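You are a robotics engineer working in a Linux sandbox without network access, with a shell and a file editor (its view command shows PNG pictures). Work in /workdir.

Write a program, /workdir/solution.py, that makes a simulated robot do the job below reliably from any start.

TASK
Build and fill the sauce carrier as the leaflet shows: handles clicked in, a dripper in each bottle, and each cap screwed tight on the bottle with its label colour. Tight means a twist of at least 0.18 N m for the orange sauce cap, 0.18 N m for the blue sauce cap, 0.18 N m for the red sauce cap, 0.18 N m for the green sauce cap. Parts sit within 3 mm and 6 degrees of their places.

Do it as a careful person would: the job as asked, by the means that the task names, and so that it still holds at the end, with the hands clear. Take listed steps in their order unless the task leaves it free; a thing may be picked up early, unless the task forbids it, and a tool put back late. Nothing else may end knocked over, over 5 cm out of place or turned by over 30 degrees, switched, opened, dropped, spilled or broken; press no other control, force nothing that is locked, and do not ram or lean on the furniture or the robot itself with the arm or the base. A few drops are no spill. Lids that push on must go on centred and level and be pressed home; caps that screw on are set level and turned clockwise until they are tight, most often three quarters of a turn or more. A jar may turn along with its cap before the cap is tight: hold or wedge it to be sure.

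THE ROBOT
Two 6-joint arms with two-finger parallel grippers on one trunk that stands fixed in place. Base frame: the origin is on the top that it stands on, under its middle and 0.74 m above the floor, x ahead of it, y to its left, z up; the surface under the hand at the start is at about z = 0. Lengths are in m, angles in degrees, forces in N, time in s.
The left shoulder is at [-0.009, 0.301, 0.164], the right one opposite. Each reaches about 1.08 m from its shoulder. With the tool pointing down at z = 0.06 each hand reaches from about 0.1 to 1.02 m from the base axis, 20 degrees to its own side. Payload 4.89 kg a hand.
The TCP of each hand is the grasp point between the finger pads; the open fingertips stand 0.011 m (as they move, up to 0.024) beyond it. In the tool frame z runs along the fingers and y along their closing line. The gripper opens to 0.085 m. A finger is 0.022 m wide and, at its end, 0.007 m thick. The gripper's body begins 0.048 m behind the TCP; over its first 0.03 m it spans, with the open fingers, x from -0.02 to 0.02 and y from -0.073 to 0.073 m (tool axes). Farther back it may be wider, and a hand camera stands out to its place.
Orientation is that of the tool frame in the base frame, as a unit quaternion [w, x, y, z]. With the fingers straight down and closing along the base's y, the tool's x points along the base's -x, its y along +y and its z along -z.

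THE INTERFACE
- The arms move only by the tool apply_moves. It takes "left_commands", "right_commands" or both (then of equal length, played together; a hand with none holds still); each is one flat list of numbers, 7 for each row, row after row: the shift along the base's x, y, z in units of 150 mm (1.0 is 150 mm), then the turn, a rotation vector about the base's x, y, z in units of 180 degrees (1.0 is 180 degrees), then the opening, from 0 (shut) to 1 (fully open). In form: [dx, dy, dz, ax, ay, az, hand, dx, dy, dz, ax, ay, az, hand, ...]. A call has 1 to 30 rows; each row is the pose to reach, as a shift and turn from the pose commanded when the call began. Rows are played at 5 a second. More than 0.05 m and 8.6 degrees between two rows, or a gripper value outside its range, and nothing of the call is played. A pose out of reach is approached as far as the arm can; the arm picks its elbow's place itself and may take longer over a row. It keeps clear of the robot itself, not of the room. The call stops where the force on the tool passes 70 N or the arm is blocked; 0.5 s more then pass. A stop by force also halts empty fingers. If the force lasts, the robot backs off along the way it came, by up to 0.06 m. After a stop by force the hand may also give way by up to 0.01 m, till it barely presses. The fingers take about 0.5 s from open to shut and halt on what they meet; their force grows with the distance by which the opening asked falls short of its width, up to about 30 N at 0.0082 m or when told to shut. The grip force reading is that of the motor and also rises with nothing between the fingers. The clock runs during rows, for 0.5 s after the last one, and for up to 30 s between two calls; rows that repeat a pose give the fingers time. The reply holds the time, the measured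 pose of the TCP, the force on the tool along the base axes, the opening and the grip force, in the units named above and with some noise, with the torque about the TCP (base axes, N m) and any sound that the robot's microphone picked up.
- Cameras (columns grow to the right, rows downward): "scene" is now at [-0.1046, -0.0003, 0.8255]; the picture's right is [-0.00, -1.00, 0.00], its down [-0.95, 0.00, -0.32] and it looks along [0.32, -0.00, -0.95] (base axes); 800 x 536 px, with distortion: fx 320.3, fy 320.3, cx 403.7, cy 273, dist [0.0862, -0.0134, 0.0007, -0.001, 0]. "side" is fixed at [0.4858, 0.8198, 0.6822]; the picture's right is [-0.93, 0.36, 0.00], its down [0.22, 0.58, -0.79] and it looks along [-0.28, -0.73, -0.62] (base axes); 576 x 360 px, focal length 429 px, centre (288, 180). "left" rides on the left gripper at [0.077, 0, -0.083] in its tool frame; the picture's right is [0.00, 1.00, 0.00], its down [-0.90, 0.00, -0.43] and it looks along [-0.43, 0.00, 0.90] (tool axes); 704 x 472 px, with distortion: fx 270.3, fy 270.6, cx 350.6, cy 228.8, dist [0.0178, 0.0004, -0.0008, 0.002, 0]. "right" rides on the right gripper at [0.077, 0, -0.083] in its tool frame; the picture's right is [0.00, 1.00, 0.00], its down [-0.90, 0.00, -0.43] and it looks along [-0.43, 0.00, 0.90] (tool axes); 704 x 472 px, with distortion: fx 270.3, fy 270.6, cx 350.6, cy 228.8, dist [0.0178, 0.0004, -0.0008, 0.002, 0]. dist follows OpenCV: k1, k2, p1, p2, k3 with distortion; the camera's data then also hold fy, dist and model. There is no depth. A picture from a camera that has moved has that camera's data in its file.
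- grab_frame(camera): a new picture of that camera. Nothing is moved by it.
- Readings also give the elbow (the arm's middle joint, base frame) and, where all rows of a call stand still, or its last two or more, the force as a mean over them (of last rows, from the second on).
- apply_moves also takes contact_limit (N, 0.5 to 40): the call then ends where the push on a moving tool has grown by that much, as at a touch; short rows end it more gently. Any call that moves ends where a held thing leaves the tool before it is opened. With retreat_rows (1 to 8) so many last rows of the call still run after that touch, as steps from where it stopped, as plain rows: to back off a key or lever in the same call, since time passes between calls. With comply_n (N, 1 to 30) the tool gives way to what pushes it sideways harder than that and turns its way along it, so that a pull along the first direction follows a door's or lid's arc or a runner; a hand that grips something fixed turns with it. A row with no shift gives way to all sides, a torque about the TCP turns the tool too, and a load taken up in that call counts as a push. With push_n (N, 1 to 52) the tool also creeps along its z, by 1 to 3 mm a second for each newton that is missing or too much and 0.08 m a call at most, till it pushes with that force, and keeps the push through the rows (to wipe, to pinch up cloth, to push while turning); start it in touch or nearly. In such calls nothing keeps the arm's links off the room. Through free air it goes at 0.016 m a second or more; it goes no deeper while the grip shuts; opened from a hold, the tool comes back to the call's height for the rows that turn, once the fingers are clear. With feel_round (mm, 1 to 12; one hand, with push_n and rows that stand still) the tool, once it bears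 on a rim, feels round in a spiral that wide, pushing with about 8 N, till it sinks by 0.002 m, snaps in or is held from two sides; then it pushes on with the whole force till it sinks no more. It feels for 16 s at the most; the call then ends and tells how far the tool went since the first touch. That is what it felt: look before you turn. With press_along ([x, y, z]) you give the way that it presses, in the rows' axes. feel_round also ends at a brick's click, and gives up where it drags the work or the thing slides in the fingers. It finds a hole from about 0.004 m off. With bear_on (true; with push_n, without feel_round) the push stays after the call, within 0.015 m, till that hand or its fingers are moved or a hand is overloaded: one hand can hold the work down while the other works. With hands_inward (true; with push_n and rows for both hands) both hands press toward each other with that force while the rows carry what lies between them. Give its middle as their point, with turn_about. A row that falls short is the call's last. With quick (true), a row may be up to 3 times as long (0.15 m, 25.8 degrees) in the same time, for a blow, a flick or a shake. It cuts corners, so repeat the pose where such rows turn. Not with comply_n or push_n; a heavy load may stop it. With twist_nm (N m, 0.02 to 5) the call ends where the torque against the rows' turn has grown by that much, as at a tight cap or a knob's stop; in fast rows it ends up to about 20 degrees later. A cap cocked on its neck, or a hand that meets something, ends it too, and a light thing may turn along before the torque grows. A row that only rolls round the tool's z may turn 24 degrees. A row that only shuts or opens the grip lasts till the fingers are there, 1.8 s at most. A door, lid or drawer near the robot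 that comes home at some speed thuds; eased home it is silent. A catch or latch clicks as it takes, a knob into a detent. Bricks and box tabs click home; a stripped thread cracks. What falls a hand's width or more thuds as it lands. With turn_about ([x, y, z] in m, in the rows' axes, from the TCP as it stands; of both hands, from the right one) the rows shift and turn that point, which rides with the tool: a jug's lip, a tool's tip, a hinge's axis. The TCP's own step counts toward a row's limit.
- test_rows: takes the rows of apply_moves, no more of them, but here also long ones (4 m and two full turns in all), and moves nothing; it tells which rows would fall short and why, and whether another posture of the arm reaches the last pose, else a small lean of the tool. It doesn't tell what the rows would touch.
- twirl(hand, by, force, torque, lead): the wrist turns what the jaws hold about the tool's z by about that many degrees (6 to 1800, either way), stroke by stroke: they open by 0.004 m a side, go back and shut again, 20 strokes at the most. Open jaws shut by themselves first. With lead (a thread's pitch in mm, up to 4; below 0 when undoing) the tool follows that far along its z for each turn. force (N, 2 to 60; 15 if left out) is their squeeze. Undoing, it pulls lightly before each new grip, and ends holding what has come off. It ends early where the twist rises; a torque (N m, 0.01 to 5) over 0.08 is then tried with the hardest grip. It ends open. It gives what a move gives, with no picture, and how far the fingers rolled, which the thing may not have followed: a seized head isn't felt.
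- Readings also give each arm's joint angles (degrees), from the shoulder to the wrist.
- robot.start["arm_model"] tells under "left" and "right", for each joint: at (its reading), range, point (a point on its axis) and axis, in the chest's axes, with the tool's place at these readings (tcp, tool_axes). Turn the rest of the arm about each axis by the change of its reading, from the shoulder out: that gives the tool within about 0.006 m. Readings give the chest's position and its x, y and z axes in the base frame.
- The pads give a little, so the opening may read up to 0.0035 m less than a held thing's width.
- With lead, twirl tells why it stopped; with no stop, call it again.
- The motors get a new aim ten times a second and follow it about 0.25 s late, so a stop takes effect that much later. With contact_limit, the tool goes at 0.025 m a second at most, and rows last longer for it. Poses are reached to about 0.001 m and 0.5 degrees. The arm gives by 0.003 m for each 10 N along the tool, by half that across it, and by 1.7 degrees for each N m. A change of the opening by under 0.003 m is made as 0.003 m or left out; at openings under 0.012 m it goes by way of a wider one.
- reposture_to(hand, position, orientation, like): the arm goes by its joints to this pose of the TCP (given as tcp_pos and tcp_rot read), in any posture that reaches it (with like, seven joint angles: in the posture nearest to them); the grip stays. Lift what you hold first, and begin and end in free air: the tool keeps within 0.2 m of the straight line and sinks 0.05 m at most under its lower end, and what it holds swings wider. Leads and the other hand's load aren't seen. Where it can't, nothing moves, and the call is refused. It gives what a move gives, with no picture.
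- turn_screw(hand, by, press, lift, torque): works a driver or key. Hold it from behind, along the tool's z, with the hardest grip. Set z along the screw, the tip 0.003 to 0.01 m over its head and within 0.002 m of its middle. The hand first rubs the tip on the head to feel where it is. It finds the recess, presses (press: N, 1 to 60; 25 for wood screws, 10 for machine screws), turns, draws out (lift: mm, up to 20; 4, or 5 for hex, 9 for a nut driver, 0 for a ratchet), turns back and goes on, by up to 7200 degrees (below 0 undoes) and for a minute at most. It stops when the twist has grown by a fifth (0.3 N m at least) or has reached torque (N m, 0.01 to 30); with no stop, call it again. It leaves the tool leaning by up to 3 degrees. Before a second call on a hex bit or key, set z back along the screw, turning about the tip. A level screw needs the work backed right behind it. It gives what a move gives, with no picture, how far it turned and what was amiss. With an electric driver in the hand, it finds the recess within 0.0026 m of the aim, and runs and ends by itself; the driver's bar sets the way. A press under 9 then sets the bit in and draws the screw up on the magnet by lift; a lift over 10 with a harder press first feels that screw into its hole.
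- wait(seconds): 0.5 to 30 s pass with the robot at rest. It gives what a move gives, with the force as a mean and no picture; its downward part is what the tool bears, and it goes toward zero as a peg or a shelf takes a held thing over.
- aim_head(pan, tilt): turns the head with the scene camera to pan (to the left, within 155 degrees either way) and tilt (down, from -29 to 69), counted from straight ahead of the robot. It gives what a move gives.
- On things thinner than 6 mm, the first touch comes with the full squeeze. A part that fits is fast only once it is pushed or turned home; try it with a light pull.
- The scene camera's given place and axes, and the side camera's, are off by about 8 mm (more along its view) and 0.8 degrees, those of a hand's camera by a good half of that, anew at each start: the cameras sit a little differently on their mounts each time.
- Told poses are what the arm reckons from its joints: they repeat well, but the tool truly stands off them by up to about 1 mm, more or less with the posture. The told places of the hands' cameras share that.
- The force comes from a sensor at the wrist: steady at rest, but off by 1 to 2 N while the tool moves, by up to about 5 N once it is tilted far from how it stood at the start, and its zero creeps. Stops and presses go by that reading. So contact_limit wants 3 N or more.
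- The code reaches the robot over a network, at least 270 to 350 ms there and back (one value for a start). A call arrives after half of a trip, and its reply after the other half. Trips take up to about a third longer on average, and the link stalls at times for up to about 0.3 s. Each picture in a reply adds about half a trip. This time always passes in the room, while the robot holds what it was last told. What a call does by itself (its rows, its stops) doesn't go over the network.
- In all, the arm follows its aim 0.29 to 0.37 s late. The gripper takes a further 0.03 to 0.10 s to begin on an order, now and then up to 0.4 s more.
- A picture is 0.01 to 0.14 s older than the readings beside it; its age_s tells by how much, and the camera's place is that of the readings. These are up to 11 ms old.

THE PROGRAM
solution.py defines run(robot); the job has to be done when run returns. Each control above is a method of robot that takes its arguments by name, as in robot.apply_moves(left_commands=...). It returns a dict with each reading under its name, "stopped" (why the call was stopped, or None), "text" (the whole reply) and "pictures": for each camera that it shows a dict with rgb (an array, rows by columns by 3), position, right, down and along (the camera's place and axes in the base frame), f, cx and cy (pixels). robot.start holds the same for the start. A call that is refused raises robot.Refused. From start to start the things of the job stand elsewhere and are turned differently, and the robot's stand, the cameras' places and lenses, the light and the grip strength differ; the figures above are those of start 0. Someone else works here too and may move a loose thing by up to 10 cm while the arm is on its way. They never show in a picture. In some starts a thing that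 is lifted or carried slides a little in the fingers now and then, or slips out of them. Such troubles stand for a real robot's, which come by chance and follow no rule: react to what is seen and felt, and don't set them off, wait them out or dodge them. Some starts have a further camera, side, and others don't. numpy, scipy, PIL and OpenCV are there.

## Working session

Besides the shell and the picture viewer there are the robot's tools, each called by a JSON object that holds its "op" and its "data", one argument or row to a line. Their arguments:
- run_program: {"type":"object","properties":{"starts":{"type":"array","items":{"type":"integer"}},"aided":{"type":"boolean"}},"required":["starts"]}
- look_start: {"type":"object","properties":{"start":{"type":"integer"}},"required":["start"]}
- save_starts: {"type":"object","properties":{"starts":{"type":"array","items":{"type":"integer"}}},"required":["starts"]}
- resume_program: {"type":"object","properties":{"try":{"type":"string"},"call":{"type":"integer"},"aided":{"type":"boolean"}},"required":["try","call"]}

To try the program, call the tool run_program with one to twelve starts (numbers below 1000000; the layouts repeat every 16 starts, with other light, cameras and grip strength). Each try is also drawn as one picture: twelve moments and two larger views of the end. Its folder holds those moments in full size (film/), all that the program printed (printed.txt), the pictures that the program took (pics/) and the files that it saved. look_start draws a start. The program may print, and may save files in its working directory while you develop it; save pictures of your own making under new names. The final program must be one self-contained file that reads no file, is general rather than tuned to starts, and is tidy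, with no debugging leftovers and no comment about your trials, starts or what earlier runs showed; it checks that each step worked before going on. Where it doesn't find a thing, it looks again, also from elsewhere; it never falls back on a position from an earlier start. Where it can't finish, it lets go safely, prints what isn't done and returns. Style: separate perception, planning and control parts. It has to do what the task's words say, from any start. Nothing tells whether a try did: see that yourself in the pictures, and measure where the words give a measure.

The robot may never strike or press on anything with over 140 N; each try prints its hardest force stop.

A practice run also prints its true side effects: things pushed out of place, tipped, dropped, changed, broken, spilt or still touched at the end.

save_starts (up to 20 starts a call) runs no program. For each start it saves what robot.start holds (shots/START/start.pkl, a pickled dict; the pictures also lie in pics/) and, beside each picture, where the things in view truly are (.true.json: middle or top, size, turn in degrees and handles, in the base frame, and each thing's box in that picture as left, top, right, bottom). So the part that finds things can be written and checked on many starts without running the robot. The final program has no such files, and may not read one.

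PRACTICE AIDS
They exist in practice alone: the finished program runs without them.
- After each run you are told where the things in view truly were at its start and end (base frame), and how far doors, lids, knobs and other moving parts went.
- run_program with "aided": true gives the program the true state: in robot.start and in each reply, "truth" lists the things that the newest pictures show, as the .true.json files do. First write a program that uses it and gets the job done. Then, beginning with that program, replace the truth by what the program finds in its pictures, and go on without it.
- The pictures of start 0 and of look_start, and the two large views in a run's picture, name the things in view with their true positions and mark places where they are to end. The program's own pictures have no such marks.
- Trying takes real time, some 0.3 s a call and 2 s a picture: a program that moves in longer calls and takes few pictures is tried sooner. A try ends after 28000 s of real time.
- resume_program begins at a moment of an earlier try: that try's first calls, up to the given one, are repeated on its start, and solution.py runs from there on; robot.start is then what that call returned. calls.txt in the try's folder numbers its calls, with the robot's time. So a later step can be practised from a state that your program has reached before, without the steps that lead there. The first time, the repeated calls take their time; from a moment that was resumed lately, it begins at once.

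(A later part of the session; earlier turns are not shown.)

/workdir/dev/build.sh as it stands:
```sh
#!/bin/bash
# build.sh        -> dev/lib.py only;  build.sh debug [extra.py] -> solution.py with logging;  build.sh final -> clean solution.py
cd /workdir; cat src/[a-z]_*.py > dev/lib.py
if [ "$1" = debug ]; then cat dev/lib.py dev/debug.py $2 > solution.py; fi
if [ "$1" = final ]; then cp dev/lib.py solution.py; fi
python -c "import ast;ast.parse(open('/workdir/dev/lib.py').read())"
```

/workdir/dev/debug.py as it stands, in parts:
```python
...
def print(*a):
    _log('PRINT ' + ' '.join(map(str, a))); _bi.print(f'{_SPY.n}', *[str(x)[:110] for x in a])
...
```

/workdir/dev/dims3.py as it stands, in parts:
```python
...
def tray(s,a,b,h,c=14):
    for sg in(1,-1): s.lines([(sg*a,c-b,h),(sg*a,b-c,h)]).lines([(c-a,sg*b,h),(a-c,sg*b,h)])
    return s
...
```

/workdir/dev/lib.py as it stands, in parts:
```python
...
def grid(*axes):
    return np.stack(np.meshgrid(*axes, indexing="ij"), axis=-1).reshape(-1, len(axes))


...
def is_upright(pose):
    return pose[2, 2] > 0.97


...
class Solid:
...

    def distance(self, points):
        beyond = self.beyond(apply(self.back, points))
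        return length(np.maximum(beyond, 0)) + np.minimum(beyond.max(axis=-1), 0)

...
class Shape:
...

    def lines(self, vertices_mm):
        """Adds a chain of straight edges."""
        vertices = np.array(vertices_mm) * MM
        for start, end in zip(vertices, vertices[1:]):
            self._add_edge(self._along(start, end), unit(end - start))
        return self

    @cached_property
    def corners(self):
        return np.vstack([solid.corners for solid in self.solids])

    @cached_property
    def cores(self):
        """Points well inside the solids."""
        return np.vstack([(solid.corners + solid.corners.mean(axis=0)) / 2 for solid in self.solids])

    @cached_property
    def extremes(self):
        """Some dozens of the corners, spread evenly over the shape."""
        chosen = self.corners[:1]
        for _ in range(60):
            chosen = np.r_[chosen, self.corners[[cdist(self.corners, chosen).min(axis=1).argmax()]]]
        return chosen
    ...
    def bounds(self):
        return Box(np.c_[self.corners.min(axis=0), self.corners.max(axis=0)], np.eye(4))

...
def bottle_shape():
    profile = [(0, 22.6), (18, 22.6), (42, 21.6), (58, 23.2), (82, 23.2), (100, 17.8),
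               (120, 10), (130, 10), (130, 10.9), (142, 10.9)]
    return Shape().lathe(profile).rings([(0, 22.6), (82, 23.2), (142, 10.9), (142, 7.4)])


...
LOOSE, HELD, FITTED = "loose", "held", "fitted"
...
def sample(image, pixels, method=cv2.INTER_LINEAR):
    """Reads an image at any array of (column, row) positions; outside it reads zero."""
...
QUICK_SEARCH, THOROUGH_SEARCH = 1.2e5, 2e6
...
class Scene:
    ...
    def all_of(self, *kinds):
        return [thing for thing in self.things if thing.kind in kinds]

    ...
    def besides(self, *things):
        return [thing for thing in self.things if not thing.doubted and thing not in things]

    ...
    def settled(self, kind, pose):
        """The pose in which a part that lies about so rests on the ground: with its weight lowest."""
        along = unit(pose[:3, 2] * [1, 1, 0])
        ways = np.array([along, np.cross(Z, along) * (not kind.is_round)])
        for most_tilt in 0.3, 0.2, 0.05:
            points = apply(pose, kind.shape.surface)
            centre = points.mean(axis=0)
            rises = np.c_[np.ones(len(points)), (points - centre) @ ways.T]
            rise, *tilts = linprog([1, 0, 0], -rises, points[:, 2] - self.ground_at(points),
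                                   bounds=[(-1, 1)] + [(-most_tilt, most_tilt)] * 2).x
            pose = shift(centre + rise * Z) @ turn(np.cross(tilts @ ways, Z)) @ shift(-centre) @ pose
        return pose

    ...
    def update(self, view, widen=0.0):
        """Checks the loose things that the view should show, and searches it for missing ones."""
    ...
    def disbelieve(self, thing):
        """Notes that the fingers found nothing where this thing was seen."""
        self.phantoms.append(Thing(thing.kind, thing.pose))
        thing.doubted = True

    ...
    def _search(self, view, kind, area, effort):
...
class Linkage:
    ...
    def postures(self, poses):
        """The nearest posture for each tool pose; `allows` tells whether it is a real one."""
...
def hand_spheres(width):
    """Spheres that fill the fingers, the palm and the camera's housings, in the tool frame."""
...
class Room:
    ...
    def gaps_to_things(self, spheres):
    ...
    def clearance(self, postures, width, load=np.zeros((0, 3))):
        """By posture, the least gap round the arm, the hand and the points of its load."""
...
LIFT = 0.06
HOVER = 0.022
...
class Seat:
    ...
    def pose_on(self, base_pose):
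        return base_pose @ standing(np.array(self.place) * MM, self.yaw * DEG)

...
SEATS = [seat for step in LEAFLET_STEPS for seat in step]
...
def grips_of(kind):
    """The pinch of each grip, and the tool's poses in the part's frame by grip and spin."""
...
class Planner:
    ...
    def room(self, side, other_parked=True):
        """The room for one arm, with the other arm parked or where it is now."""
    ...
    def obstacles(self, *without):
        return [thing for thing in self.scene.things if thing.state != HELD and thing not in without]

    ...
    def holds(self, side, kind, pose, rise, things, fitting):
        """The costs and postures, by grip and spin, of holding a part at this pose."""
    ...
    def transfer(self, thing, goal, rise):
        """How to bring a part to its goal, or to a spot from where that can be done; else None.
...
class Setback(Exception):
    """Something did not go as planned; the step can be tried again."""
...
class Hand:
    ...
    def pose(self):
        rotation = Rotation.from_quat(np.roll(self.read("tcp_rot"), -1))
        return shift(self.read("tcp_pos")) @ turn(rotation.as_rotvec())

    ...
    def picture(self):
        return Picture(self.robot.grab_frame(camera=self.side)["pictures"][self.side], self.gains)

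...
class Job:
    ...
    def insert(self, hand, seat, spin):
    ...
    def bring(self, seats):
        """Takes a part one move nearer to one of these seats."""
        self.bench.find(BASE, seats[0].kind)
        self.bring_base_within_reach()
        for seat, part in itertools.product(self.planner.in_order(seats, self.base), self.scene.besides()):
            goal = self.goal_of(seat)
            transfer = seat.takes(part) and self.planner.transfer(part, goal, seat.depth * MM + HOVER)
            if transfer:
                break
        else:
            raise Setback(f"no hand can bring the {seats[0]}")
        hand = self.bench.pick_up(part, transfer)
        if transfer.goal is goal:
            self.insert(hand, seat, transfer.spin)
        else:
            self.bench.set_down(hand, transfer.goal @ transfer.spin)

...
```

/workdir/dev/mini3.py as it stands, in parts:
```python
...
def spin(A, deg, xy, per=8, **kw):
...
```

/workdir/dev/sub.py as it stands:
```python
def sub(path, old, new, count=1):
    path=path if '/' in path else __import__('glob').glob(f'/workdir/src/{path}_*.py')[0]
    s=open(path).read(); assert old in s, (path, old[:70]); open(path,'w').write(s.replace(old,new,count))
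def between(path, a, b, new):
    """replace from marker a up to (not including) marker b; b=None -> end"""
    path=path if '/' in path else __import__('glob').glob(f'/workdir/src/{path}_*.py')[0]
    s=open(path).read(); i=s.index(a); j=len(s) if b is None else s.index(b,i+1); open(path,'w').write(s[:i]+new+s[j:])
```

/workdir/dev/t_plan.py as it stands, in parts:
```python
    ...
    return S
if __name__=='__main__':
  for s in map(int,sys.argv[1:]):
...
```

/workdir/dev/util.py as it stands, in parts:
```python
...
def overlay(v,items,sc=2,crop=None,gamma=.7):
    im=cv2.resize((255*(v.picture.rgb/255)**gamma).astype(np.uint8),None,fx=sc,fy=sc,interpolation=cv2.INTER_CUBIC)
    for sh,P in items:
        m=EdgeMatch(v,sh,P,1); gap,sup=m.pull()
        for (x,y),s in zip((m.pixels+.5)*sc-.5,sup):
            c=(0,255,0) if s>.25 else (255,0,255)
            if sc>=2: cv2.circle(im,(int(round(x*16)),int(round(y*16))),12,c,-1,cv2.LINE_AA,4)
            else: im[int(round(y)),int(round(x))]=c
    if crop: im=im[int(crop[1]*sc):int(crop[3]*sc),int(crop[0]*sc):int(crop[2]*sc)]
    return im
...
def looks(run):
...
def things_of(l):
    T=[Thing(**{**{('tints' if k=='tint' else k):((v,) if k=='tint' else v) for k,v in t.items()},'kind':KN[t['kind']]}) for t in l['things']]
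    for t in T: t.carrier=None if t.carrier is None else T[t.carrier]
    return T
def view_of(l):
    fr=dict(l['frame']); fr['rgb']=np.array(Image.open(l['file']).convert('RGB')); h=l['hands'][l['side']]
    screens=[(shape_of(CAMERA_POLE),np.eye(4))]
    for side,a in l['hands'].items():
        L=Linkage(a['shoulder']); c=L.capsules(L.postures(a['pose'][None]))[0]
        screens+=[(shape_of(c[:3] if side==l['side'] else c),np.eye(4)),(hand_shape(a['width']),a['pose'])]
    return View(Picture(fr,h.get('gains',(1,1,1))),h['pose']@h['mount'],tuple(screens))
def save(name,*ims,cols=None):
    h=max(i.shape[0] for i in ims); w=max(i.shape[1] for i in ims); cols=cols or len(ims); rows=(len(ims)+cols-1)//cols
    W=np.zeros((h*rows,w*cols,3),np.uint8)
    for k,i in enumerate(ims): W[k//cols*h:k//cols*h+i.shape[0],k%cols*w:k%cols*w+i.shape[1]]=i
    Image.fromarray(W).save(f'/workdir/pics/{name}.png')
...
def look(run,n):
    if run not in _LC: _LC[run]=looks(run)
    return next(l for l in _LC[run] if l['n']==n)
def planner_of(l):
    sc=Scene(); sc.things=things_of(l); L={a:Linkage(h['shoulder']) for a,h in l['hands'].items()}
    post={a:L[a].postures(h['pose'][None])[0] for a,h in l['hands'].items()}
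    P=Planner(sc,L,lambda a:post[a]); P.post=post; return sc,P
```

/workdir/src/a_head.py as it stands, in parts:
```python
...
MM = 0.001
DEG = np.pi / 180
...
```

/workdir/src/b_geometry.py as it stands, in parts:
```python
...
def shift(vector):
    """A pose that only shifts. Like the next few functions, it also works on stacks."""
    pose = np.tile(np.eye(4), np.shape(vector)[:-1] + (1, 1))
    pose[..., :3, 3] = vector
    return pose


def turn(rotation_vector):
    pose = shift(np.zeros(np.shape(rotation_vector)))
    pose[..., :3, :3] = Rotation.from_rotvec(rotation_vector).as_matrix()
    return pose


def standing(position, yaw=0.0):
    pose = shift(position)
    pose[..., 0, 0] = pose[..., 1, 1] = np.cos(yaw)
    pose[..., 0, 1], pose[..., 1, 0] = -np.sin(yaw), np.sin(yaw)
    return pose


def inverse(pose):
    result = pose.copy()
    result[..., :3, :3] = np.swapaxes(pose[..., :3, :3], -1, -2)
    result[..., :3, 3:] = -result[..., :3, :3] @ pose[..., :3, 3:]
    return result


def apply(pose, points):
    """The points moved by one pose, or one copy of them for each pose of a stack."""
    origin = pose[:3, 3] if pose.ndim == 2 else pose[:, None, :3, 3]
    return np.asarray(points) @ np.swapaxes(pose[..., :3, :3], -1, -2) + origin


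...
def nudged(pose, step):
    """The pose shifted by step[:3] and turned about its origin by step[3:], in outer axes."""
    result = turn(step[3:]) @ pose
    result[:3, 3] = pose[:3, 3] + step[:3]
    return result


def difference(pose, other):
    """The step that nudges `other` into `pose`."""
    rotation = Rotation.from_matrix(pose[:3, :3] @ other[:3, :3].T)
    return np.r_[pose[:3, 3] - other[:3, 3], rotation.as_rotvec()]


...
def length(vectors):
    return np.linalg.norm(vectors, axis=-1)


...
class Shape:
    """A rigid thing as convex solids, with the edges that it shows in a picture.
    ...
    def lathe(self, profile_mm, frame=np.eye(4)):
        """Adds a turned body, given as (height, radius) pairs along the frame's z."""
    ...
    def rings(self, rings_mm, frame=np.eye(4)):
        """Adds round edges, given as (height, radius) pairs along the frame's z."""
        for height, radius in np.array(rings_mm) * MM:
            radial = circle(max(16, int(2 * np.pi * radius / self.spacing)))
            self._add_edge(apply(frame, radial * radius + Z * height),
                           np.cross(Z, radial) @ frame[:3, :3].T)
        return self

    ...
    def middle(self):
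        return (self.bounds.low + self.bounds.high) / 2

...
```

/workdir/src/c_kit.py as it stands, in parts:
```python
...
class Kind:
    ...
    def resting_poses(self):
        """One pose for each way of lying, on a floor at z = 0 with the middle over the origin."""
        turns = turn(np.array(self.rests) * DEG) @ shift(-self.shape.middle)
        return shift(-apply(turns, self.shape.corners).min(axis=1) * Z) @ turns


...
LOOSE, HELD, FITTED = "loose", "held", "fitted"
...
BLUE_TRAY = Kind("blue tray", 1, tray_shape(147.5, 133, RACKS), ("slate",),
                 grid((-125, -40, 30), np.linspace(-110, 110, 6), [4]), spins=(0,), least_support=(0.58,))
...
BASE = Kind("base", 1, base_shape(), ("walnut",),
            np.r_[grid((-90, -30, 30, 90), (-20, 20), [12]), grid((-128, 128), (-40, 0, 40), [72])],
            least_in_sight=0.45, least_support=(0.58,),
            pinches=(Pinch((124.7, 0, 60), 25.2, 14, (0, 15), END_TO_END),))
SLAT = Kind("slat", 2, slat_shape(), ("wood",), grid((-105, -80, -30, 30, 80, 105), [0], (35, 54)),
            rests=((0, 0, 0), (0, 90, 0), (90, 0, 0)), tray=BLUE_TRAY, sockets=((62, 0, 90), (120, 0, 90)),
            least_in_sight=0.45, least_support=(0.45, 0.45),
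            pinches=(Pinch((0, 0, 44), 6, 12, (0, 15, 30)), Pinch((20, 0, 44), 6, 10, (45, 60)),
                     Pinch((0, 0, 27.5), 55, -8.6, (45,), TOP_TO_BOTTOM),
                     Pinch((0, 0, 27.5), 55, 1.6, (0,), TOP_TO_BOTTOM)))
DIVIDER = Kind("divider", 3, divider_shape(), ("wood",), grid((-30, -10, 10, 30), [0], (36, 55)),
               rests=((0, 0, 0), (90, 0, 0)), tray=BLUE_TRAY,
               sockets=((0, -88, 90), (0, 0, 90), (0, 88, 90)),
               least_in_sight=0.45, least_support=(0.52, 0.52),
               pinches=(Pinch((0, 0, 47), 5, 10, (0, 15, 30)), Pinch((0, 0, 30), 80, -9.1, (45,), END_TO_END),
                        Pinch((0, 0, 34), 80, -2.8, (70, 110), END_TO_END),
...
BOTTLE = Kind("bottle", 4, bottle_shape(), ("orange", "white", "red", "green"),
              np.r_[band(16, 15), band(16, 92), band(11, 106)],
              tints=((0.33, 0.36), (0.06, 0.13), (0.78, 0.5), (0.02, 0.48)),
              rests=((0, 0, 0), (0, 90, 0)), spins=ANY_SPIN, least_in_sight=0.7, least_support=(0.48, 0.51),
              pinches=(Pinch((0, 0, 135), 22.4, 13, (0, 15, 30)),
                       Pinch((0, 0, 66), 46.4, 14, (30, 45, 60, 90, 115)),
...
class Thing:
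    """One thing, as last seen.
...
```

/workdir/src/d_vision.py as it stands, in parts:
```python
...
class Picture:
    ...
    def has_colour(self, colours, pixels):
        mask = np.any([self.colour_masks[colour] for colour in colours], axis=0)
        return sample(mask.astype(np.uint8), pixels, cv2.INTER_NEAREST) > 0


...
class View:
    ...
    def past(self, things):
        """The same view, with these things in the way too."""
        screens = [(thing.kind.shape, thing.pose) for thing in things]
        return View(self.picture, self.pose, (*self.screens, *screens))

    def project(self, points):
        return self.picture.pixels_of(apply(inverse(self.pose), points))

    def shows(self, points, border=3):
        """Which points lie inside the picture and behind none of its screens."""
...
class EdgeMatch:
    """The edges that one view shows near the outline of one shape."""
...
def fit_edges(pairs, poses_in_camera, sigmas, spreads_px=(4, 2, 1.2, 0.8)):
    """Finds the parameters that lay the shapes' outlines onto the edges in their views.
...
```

```bash
cd /workdir/dev; sed -n '/^class EdgeMatch/,/^def fit_edges/p' ../src/d_vision.py; cat > tmp.py <<'E'
from util import *
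ims=[]
for r,n0,n1,K,yaw in ('025_start56',209,226,BOTTLE,None),('025_start57',205,223,BOTTLE,None),('025_start35',178,196,BOTTLE,None):
    for l in looks(r):
        if n0<=l['n']<=n1:
            S,P=planner_of(l); v=view_of(l)
            tr=[t for t in l['truth'] if K.name in t['name'] and t.get('tilt',0)>20]
            if not tr: continue
            c=np.array(tr[0]['centre'])
            S.things=[t for t in S.things if not (t.kind is K and length(t.middle-c)<.03)]
            v=v.past(S.besides())
            if yaw is None:
                yaw=max(np.arange(0,360,3)*DEG,key=lambda y:EdgeMatch(v,K.shape,S.settled(K,standing(c*[1,1,0],y)@K.resting_poses[1]),2).mean_support)
            p=S.settled(K,standing(c*[1,1,0],yaw)@K.resting_poses[1])
            p=nudged(p,fit_edges([(v,K.shape)],lambda s:[inverse(v.pose)@nudged(p,s)],[.005,.005,0,0,0,.05],(2.5,1.4,.8)))
            m=EdgeMatch(v,K.shape,p,1); skin=apply(p,K.skin*MM); skin=skin[v.shows(skin)]
            print(r,l['n'],f'd{length(v.eye-c):.2f} sup{m.support:.2f} mean{m.mean_support:.2f} sight{m.in_sight:.2f} col{v.picture.has_colour(K.colours,v.project(skin)).mean() if len(skin) else 0:.2f}')
            if l['n']<n0+7:
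                x,y=np.clip(v.project(c[None])[0],[75,75],[629,397]); ims.append(overlay(v,[(K.shape,p)],2,(x-75,y-75,x+75,y+75)))
save('a',*ims,cols=5)
E
python tmp.py
```

```text
class EdgeMatch:
    """The edges that one view shows near the outline of one shape."""

    STEP = 0.5

    def __init__(self, view, shape, pose, spread_px):
        points, tangents = shape.outline(apply(inverse(pose), view.eye))
        seen = view.shows(apply(pose, points))
        self.picture, self.points, self.spread = view.picture, points[seen], spread_px
        self.in_sight = seen.mean()
        self.pixels = view.project(apply(pose, self.points))
        along = view.project(apply(pose, self.points + tangents[seen] * shape.spacing)) - self.pixels
        self.weights = np.minimum(length(along) / 3, 1)
        self.normals = unit(along[:, ::-1] * [-1, 1])
        reach = np.ceil(2.5 * spread_px) + 1
        steps = np.arange(-reach, reach + self.STEP, self.STEP)
        probes = self.pixels[:, None] + steps[:, None] * self.normals[:, None]
        across, beside = view.picture.edge_strength(probes, self.normals[:, None])
        before, here, after = across[:, :-2], across[:, 1:-1], across[:, 2:]
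        peak = (here > before) & (here >= after) & (here > 2 * beside[:, 1:-1])
        bend = np.where(peak, before - 2 * here + after, -1)
        self.offsets = steps[1:-1] + peak * self.STEP * 0.5 * (before - after) / bend
        self.trust = trust_in(peak * here / sample(view.picture.level, self.pixels)[:, None])

    def moved(self, pose_in_camera):
        """How far each outline point moves across its edge if the shape has this pose."""
        pixels = self.picture.pixels_of(apply(pose_in_camera, self.points))
        return np.sum((pixels - self.pixels) * self.normals, axis=1)

    def pull(self, moved=0.0):
        """For each point: how far the likely edge lies off, and how well it is supported."""
        gaps = self.offsets - np.reshape(moved, (-1, 1))
        likelihood = self.trust * np.exp(-0.5 * (gaps / self.spread) ** 2)
        sharp = likelihood ** 2
        return (sharp * gaps).sum(axis=1) / (sharp.sum(axis=1) + 1e-12), likelihood.max(axis=1)

    @property
    def mean_support(self):
        return self.weights @ self.pull()[1] / (self.weights.sum() + 1)

    @property
    def support(self):
        return support_of([self])


def support_of(matches):
    """The share of the outlines in sight that lies on edges, in the direction where it is least."""
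    whole, backed = np.eye(2), np.zeros((2, 2))
    for match in matches:
        weighted = match.normals.T * match.weights
        whole += weighted @ match.normals
        backed += weighted * match.pull()[1] @ match.normals
    return np.linalg.eigvals(np.linalg.solve(whole, backed)).real.min()


def fit_edges(pairs, poses_in_camera, sigmas, spreads_px=(4, 2, 1.2, 0.8)):
025_start56 210 d0.35 sup0.35 mean0.42 sight1.00 col1.00
025_start56 212 d0.33 sup0.29 mean0.34 sight0.85 col1.00
025_start56 214 d0.32 sup0.36 mean0.38 sight1.00 col0.94
025_start56 216 d0.40 sup0.32 mean0.34 sight1.00 col1.00
025_start56 218 d0.36 sup0.33 mean0.37 sight0.90 col1.00
025_start56 220 d0.50 sup0.00 mean0.00 sight0.00 col0.00
025_start56 222 d0.44 sup0.33 mean0.37 sight0.64 col1.00
025_start56 224 d0.76 sup0.00 mean0.00 sight0.00 col0.00
025_start56 226 d0.60 sup0.16 mean0.30 sight0.52 col1.00
025_start57 206 d0.33 sup0.53 mean0.58 sight1.00 col1.00
025_start57 208 d0.37 sup0.35 mean0.46 sight1.00 col1.00
025_start57 210 d0.32 sup0.56 mean0.58 sight1.00 col1.00
025_start57 212 d0.42 sup0.41 mean0.47 sight1.00 col1.00
025_start57 214 d0.43 sup0.52 mean0.74 sight0.14 col1.00
025_start57 216 d0.55 sup0.63 mean0.67 sight1.00 col1.00
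025_start57 218 d0.39 sup0.53 mean0.64 sight1.00 col1.00
025_start57 221 d0.51 sup0.60 mean0.61 sight0.64 col1.00
025_start57 223 d0.42 sup0.57 mean0.63 sight0.70 col1.00
025_start35 179 d0.35 sup0.44 mean0.47 sight0.93 col1.00
025_start35 181 d0.35 sup0.39 mean0.50 sight1.00 col1.00
025_start35 185 d0.37 sup0.55 mean0.60 sight0.57 col1.00
025_start35 188 d0.28 sup0.64 mean0.75 sight0.14 col1.00
025_start35 190 d0.30 sup0.00 mean0.00 sight0.00 col0.00
025_start35 193 d0.45 sup0.00 mean0.00 sight0.00 col0.00
025_start35 195 d0.36 sup0.45 mean0.54 sight1.00 col1.00
```

View /workdir/pics/a.png

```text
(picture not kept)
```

```bash
cd /workdir/dev; sed -i 's/im=cv2.resize((255\*(v.picture.rgb\/255)\*\*gamma)/im=cv2.resize((255*(v.picture.rgb.clip(0,255)\/255)**gamma)/' util.py; cat > tmp.py <<'E'
from util import *
ims=[]; K=BOTTLE; nolab=Shape().lathe([(0, 22.6), (18, 22.6), (42, 21.6), (58, 23.2), (82, 23.2), (100, 17.8),(120, 10), (130, 10), (130, 10.9), (142, 10.9)]).rings([(0, 22.6), (142, 10.9), (142, 7.4)])
for r,ns in ('025_start56',(210,212,214)),('025_start57',(206,210)),('025_start35',(179,181)),('025_start33',(145,)):
    yaw=None
    for n in ns:
        l=look(r,n); S,P=planner_of(l); v=view_of(l)
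        tr=[t for t in l['truth'] if K.name in t['name'] and t.get('tilt',0)>20][0]; c=np.array(tr['centre'])
        S.things=[t for t in S.things if not (t.kind is K and length(t.middle-c)<.03)]; v=v.past(S.besides())
        f=lambda y: standing(c,y)@turn(Y*tr['tilt']*DEG)@shift(-K.shape.middle)
        if yaw is None: yaw=max(np.arange(0,360,2)*DEG,key=lambda y:EdgeMatch(v,nolab,f(y),2).mean_support)
        p=f(yaw); p=nudged(p,fit_edges([(v,nolab)],lambda s:[inverse(v.pose)@nudged(p,s)],[.002,.002,0,0,0,.05],(2.5,1.4,.8)))
        q=S.settled(K,p); q2=S.settled(K,standing(c*[1,1,0],yaw)@K.resting_poses[1]); print(r,n,tr['tilt'],c,round(yaw/DEG),difference(q,p)/U,difference(q2,p)/U,EdgeMatch(v,nolab,p,1).support,EdgeMatch(v,K.shape,p,1).support)
        e=apply(inverse(p),v.eye); a0=np.arctan2(e[1],e[0]); zs=np.arange(40,100,.1); A=a0+np.linspace(-.6,.6,50)
        rad=np.interp(zs,[42,58,82,100],[21.6,23.2,23.2,17.8])
        pts=np.stack([np.outer(np.cos(A),rad),np.outer(np.sin(A),rad),np.outer(A*0+1,zs)],-1)*MM
        im=sample(v.picture.rgb,v.project(apply(p,pts.reshape(-1,3)))).reshape(50,-1,3).clip(0,255).astype(np.uint8).copy()
        im[:4,::50]=0; im[:9,::100]=0; ims.append(im)
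save('a',*ims,cols=1)
E
python tmp.py
```

```text
025_start56 210 83 [ 0.43 -0.15  0.04] 254 [-1.19 -4.12 34.77 26.93 -7.8  -0.  ] [-1.97 -3.57 36.23 27.57 -7.95  0.16] 0.6611359788844957 0.5559007345502178
025_start56 212 83 [ 0.43 -0.15  0.04] 254 [-1.15 -3.85 33.39 26.29 -7.82  0.  ] [-1.38 -2.08 36.23 27.54 -8.05  0.56] 0.6183655555575669 0.5118102398151967
025_start56 214 83 [ 0.43 -0.15  0.04] 254 [-1.21 -4.12 34.77 26.9  -7.9   0.  ] [-0.63 -3.8  36.23 27.56 -8.    0.36] 0.49122936978034765 0.393837192383229
025_start57 206 103 [0.36 0.11 0.03] 266 [ 0.02  0.22 -1.36 -0.8   0.06  0.  ] [-1.08 -0.4  -1.36 -0.8   0.06  0.1 ] 0.536962728528706 0.5378451845627722
025_start57 210 103 [0.36 0.11 0.03] 266 [ 0.02  0.22 -1.36 -0.8   0.06  0.  ] [-1.19  0.25 -1.36 -0.8   0.06  0.02] 0.593953348277046 0.49883725277992635
025_start35 179 90 [ 0.34 -0.17  0.03] 36 [ 0.    0.   -0.42  0.25 -0.34  0.  ] [-2.06 -0.66 -0.42  0.25 -0.34 -0.12] 0.47093931501154984 0.4450635193535309
025_start35 181 90 [ 0.34 -0.17  0.03] 36 [ 0.    0.   -0.42  0.25 -0.34 -0.  ] [-2.09 -1.57 -0.42  0.25 -0.34  0.21] 0.47091949711425224 0.42312666219039624
025_start33 145 90 [ 0.25 -0.23  0.03] 196 [-0.   -0.   -0.42 -0.11  0.4  -0.  ] [-1.04  1.24 -0.42 -0.12  0.4   0.12] 0.507288470810338 0.3640350891618863
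```

View /workdir/pics/a.png

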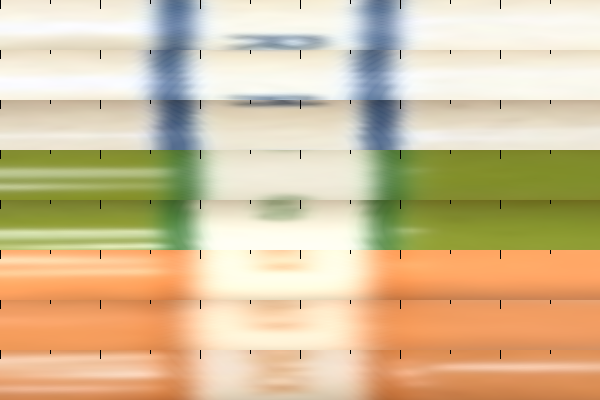

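```bash
cd /workdir && python - <<'E'
import sys; sys.path.insert(0,'dev')
from sub import *
sub('c','.rings([(0, 22.6), (82, 23.2), (142, 10.9), (142, 7.4)])','.rings([(0, 22.6), (59.3, 23.2), (76.3, 23.2), (142, 10.9), (142, 7.4)])')
sub('b','''    def distance(self, points):
        return np.min([solid.distance(points) for solid in self.solids], axis=0)
''','''    @cached_property
    def centroid(self):
        points = grid(*np.linspace(self.bounds.low, self.bounds.high, 41)[1::2].T)
        return points[self.distance(points) < 0].mean(axis=0)

    def distance(self, points):
        return np.min([solid.distance(points) for solid in self.solids], axis=0)
''')
sub('e','''            points = apply(pose, kind.shape.surface)
            centre = points.mean(axis=0)
''','''            points, centre = apply(pose, kind.shape.surface), apply(pose, kind.shape.centroid)
''')
E
dev/build.sh; cd dev; cat > t_bot.py <<'E'
# re-search bottles in recorded survey looks: true/false sightings and their supports
from util import *
import lib
K=BOTTLE; K.least_support=(.36,.36)
T=[];F=[]
for r in sys.argv[1:]:
    r,*ns=r.split(':')
    for l in [l for l in looks(r) if (int(ns[0])<=l['n']<=int(ns[1]) if ns else l['n']<32)]:
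        S,P=planner_of(l); v=view_of(l); S.things=[t for t in S.things if t.kind is not K or t.state!=LOOSE]
        S._search(v,K,(v.eye,K.sight),THOROUGH_SEARCH)
        for t in S.all_of(K):
            if t.state!=LOOSE: continue
            d=min([length(np.array(x['centre'])-t.middle) for x in l['truth'] if 'bottle' in x['name']],default=1)
            (T if d<.012 else F).append((is_upright(t.pose),round(float(t.support),2)))
for up in True,False: print('upright' if up else 'lying','true',sorted(s for u,s in T if u==up),'\n false',sorted(s for u,s in F if u==up))
E
(timeout 570 python t_bot.py 025_start56:209:222 025_start57:205:223 025_start35:178:196 025_start33:144:150 022_start18 022_start36 > /tmp/o1.txt 2>&1 &); timeout 560 python t_bot.py 025_start{33,35,37,39,42,43,45,46,54,56,57}; cat /tmp/o1.txt
```

```text
upright true [0.39, 0.44, 0.47, 0.48, 0.49, 0.51, 0.51, 0.52, 0.52, 0.52, 0.53, 0.53, 0.55, 0.55, 0.55, 0.56, 0.56, 0.56, 0.56, 0.56, 0.56, 0.57, 0.57, 0.58, 0.58, 0.58, 0.58, 0.59, 0.59, 0.6, 0.6, 0.6, 0.6, 0.6, 0.61, 0.61, 0.61, 0.61, 0.62, 0.62, 0.62, 0.62, 0.63, 0.63, 0.63, 0.63, 0.64, 0.64, 0.64, 0.64, 0.64, 0.65, 0.65, 0.65, 0.65, 0.66, 0.66, 0.67, 0.67, 0.67, 0.67, 0.67, 0.67, 0.68, 0.68, 0.68, 0.68, 0.68, 0.68, 0.68, 0.69, 0.69, 0.69, 0.71, 0.71, 0.73, 0.73, 0.73, 0.74, 0.74, 0.75, 0.75, 0.77, 0.78, 0.78, 0.79, 0.79, 0.83] 
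 false [0.38, 0.4]
lying true [] 
 false [0.36, 0.36, 0.36, 0.36, 0.37, 0.37, 0.38, 0.38, 0.38, 0.38, 0.38, 0.38, 0.39, 0.39, 0.39, 0.39, 0.39, 0.39, 0.4, 0.4, 0.4, 0.41, 0.42, 0.42, 0.44]
upright true [0.46, 0.47, 0.49, 0.54, 0.55, 0.57, 0.57, 0.58, 0.58, 0.58, 0.58, 0.59, 0.6, 0.6, 0.62, 0.62, 0.62, 0.63, 0.63, 0.63, 0.64, 0.64, 0.64, 0.65, 0.65, 0.65, 0.65, 0.66, 0.66, 0.66, 0.66, 0.66, 0.67, 0.68, 0.7, 0.7, 0.71, 0.72] 
 false []
lying true [0.43, 0.53, 0.55, 0.56, 0.56, 0.57, 0.57, 0.58, 0.59, 0.6, 0.63, 0.63, 0.63, 0.64, 0.64, 0.65, 0.66, 0.66, 0.69] 
 false [0.38, 0.38, 0.38]
```

```bash
cd /workdir && python - <<'E'
import sys; sys.path.insert(0,'dev')
from sub import *
sub('c','least_support=(0.48, 0.51)','least_support=(0.48, 0.5)')
sub('i','''        else:
            raise Setback(f"no hand can bring the {seats[0]}")
''','''        else:
            for part in filter(seats[0].takes, self.scene.things):
                self.scene.disbelieve(part)
            raise Setback(f"no hand can bring the {seats[0]}")
''')
sub('e','"""Notes that the fingers found nothing where this thing was seen."""','"""Notes that this thing could not be taken where it was seen."""')
E
dev/build.sh; cd dev; cat > t_plate.py <<'E'
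from util import *
K={'slat':SLAT,'divider':DIVIDER}[sys.argv[1]]; K.least_support=(.4,.4); out=[]
r,a,b=sys.argv[2].split(':')
for l in [l for l in looks(r) if int(a)<=l['n']<=int(b)]:
    S,P=planner_of(l); v=view_of(l); S.things=[t for t in S.things if t.kind not in (K,DIVIDER) or t.state!=LOOSE]; K.count=9
    S._search(v,K,(S.all_of(BLUE_TRAY)[0].middle+[.03,-.03,0],.19),THOROUGH_SEARCH)
    for t in S.all_of(K):
        if t.state!=LOOSE: continue
        d=min([length(np.array(x['centre'])-t.middle) for x in l['truth'] if K.name in x['name']],default=1)
        out.append((d<.008,is_upright(t.pose),round(float(t.support),2),l['n'],*(t.middle*1000).round().astype(int).tolist()))
for tr in 1,0:
    for up in 1,0: print(K.name,'true' if tr else 'false','up' if up else 'lying',[x[2:] if not tr else x[2] for x in sorted(out,reverse=True) if x[:2]==(tr,up)][:30 if tr else 8])
E
(timeout 570 python t_plate.py slat 025_start43:180:250 > /tmp/o1.txt 2>&1 &); timeout 560 python t_plate.py divider 025_start43:180:260; sleep 20; cat /tmp/o1.txt
```

```text
divider true up []
divider true lying [0.76, 0.74, 0.74, 0.73, 0.71, 0.69, 0.66, 0.64, 0.64, 0.61, 0.6, 0.59, 0.55, 0.5, 0.45, 0.43]
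divider false up []
divider false lying [(0.62, 221, 429, 551, 21), (0.59, 243, 433, 549, 21), (0.55, 217, 426, 349, 21), (0.54, 194, 428, 550, 21), (0.5, 194, 295, 371, 23), (0.49, 246, 417, 549, 21), (0.48, 243, 326, 365, 20), (0.43, 194, 315, 565, 19)]
slat true up []
slat true lying []
slat false up []
slat false lying [(0.7, 221, 428, 470, 22), (0.51, 217, 428, 430, 22), (0.46, 243, 432, 459, 22), (0.42, 207, 428, 424, 22)]
```

```bash
cd /workdir && python - <<'E'
import sys; sys.path.insert(0,'dev')
from sub import *
sub('c','least_support=(0.45, 0.45)','least_support=(0.45, 0.55)')
sub('c','least_support=(0.52, 0.52)','least_support=(0.52, 0.6)')
E
dev/build.sh; cd dev; cat > t_relay.py <<'E'
from util import *
def chain(name,S,P,t,seat):
    base=S.all_of(BASE)[0]; goal=seat.pose_on(base.pose); out=[]
    for k in range(5):
        t0=time.time(); tr=P.transfer(t,goal,seat.depth*MM+HOVER)
        if not tr: out.append(f'NO PLAN {time.time()-t0:.0f}s'); break
        tilt=lambda p: round(np.arccos(np.clip(-p[2,2],-1,1))/DEG)
        out.append(f"{tr.side[0]} p{t.kind.pinches.index(tr.pinch)} {tilt(t.pose@tr.grip)}>{tilt(tr.goal@tr.spin@tr.grip)} at{Thing(t.kind,tr.goal).middle} {time.time()-t0:.0f}s")
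        t.pose=tr.goal@tr.spin
        if tr.goal is goal: break
    print(name,' | '.join(out),flush=True)
def case(r,n,K,c,yaw,seat,rest=-1):
    l=look(r,n); S,P=planner_of(l); t=min([t for t in S.all_of(K) if t.state!=FITTED],key=lambda t:length(t.middle[:2]-c)-t.doubted)
    t.doubted=False; t.carrier=None; t.state=LOOSE; t.pose=S.settled(K,standing(np.r_[c,0],yaw*DEG)@K.resting_poses[rest]); chain(f'{r} {K.name} {t.pose[2,:3]}',S,P,t,SEATS[seat])
if __name__=='__main__':
  if sys.argv[1]=='a':
    case('025_start33',218,BOTTLE,[.247,-.23],196,5); case('025_start35',311,BOTTLE,[.336,-.1737],36,5)
    case('025_start56',210,BOTTLE,[.434,-.155],254,6); case('025_start57',206,BOTTLE,[.363,.106],266,8)
    case('022_start32',293,BOTTLE,[.323,-.325],0,6)
  else:
    l=look('025_start43',182); S,P=planner_of(l); S.update(view_of(l)); t=[t for t in S.all_of(DIVIDER) if t.state==LOOSE][0]; print(t.middle,t.pose[2]); chain('43',S,P,t,SEATS[4])
    for r in '025_start33','025_start42','025_start48','025_start54':
        l=[l for l in looks(r) if l['hands']['left']['load'] is not None][0]; tray=[t for t in things_of(l) if t.kind is BLUE_TRAY][0]
        case(r,l['n'],SLAT,tray.middle[:2]+[.033,0],90,0)
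E
(timeout 570 python t_relay.py a > /tmp/o1.txt 2>&1 &); timeout 560 python t_relay.py b; cat /tmp/o1.txt
```

```text
[0.29 0.38 0.02] [-0.06  0.94  0.33  0.01]
43 r p2 3>70 at[0.2  0.03 0.03] 32s | l p0 0>0 at[0.33 0.1  0.04] 0s
025_start33 slat [0.   1.   0.01] NO PLAN 0s
025_start42 slat [0.   1.   0.01] NO PLAN 0s
025_start48 slat [0.   1.   0.01] NO PLAN 0s
025_start54 slat [0.   1.   0.01] NO PLAN 0s
025_start33 bottle [-1.    0.    0.01] l p2 44>45 at[0.4  0.03 0.07] 4s | l p0 0>0 at[0.4  0.2  0.08] 3s
```

```bash
cd /workdir/dev; cat /tmp/o1.txt; cat > tmp.py <<'E'
from t_relay import *
r='025_start33'
l=[l for l in looks(r) if l['hands']['left']['load'] is not None][0]; S,P=planner_of(l)
print([(t.middle,t.state) for t in S.all_of(SLAT,BLUE_TRAY)])
t=[t for t in S.all_of(SLAT) if t.state==HELD][0]; t.state=LOOSE; tray=S.all_of(BLUE_TRAY)[0]
for dx in .033,.085,-.2:
    t.pose=S.settled(SLAT,standing(tray.middle*[1,1,0]+[dx,0,0],90*DEG)@SLAT.resting_poses[-1]); print(t.middle,t.pose[2])
    print(P.holds('left',SLAT,t.pose,LIFT,P.obstacles(t),False)[0].min(axis=1))
    pin,G=grips_of(SLAT); R=P.room('left')
    for g,p in zip(G[-3:],pin[-3:]):
        for gg in g:
            T=t.pose@gg
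            if T[2,2]<0:
                sp=hand_spheres(.055); w=np.c_[apply(T,sp[:,:3]),sp[:,3]]; R.things=P.obstacles(t)
                print(T[:3,2],(w[:,2]-w[:,3]).min()*1000,R.gaps_to_things(w[None])*1000,R.clearance(P.linkages['left'].postures(T[None]),.055)*1000)
E
python tmp.py
```

```text
025_start33 bottle [-1.    0.    0.01] l p2 44>45 at[0.4  0.03 0.07] 4s | l p0 0>0 at[0.4  0.2  0.08] 3s
025_start35 bottle [-1.    0.    0.01] l p3 19>20 at[0.2  0.03 0.02] 49s | l p1 30>60 at[0.25 0.08 0.07] 3s | l p0 0>0 at[0.32 0.23 0.08] 3s
025_start56 bottle [-0.99  0.    0.13] l p1 38>45 at[0.4  0.13 0.07] 4s | l p0 0>0 at[0.37 0.28 0.08] 3s
025_start57 bottle [-0.98 -0.   -0.21] l p1 57>45 at[0.4  0.08 0.07] 3s | l p0 0>0 at[0.42 0.6  0.08] 2s
022_start32 bottle [-1.    0.    0.01] l p1 29>60 at[ 0.2  -0.12  0.07] 3s | l p0 0>0 at[0.21 0.   0.08] 3s
[(array([0.34, 0.45, 0.01]), 'loose'), (array([0.46, 0.45, 0.09]), 'held'), (array([0.4 , 0.45, 0.03]), 'loose')]
[0.37 0.45 0.02] [0.   1.   0.01 0.02]
[inf inf inf inf inf inf inf inf inf inf inf inf]
[ 0.01 -0.71 -0.71] 20.338298495346187 [-6.55] [-6.55]
[ 0.01  0.71 -0.71] 20.33829849534619 [-6.48] [-6.48]
[ 0.01 -0.   -1.  ] 19.215635146524175 [-6.19] [-6.19]
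[0.42 0.45 0.02] [0.   1.   0.   0.02]
[inf inf inf inf inf inf inf inf inf inf inf inf]
[-0.   -0.71 -0.71] 20.87733608220495 [-3.67] [-3.67]
[ 0.    0.71 -0.71] 20.877336082204955 [-3.63] [-3.63]
[-0. -0. -1.] 19.754604455890043 [0.16] [0.16]
[0.14 0.45 0.  ] [0. 1. 0. 0.]
[inf inf inf inf inf inf inf inf inf inf inf inf]
[-0.   -0.71 -0.71] 2.377336082204957 [10.74] [-128.32]
[ 0.    0.71 -0.71] 2.377336082204964 [10.71] [-1000.]
[-0. -0. -1.] 1.2546044558900542 [10.65] [-1000.]
```

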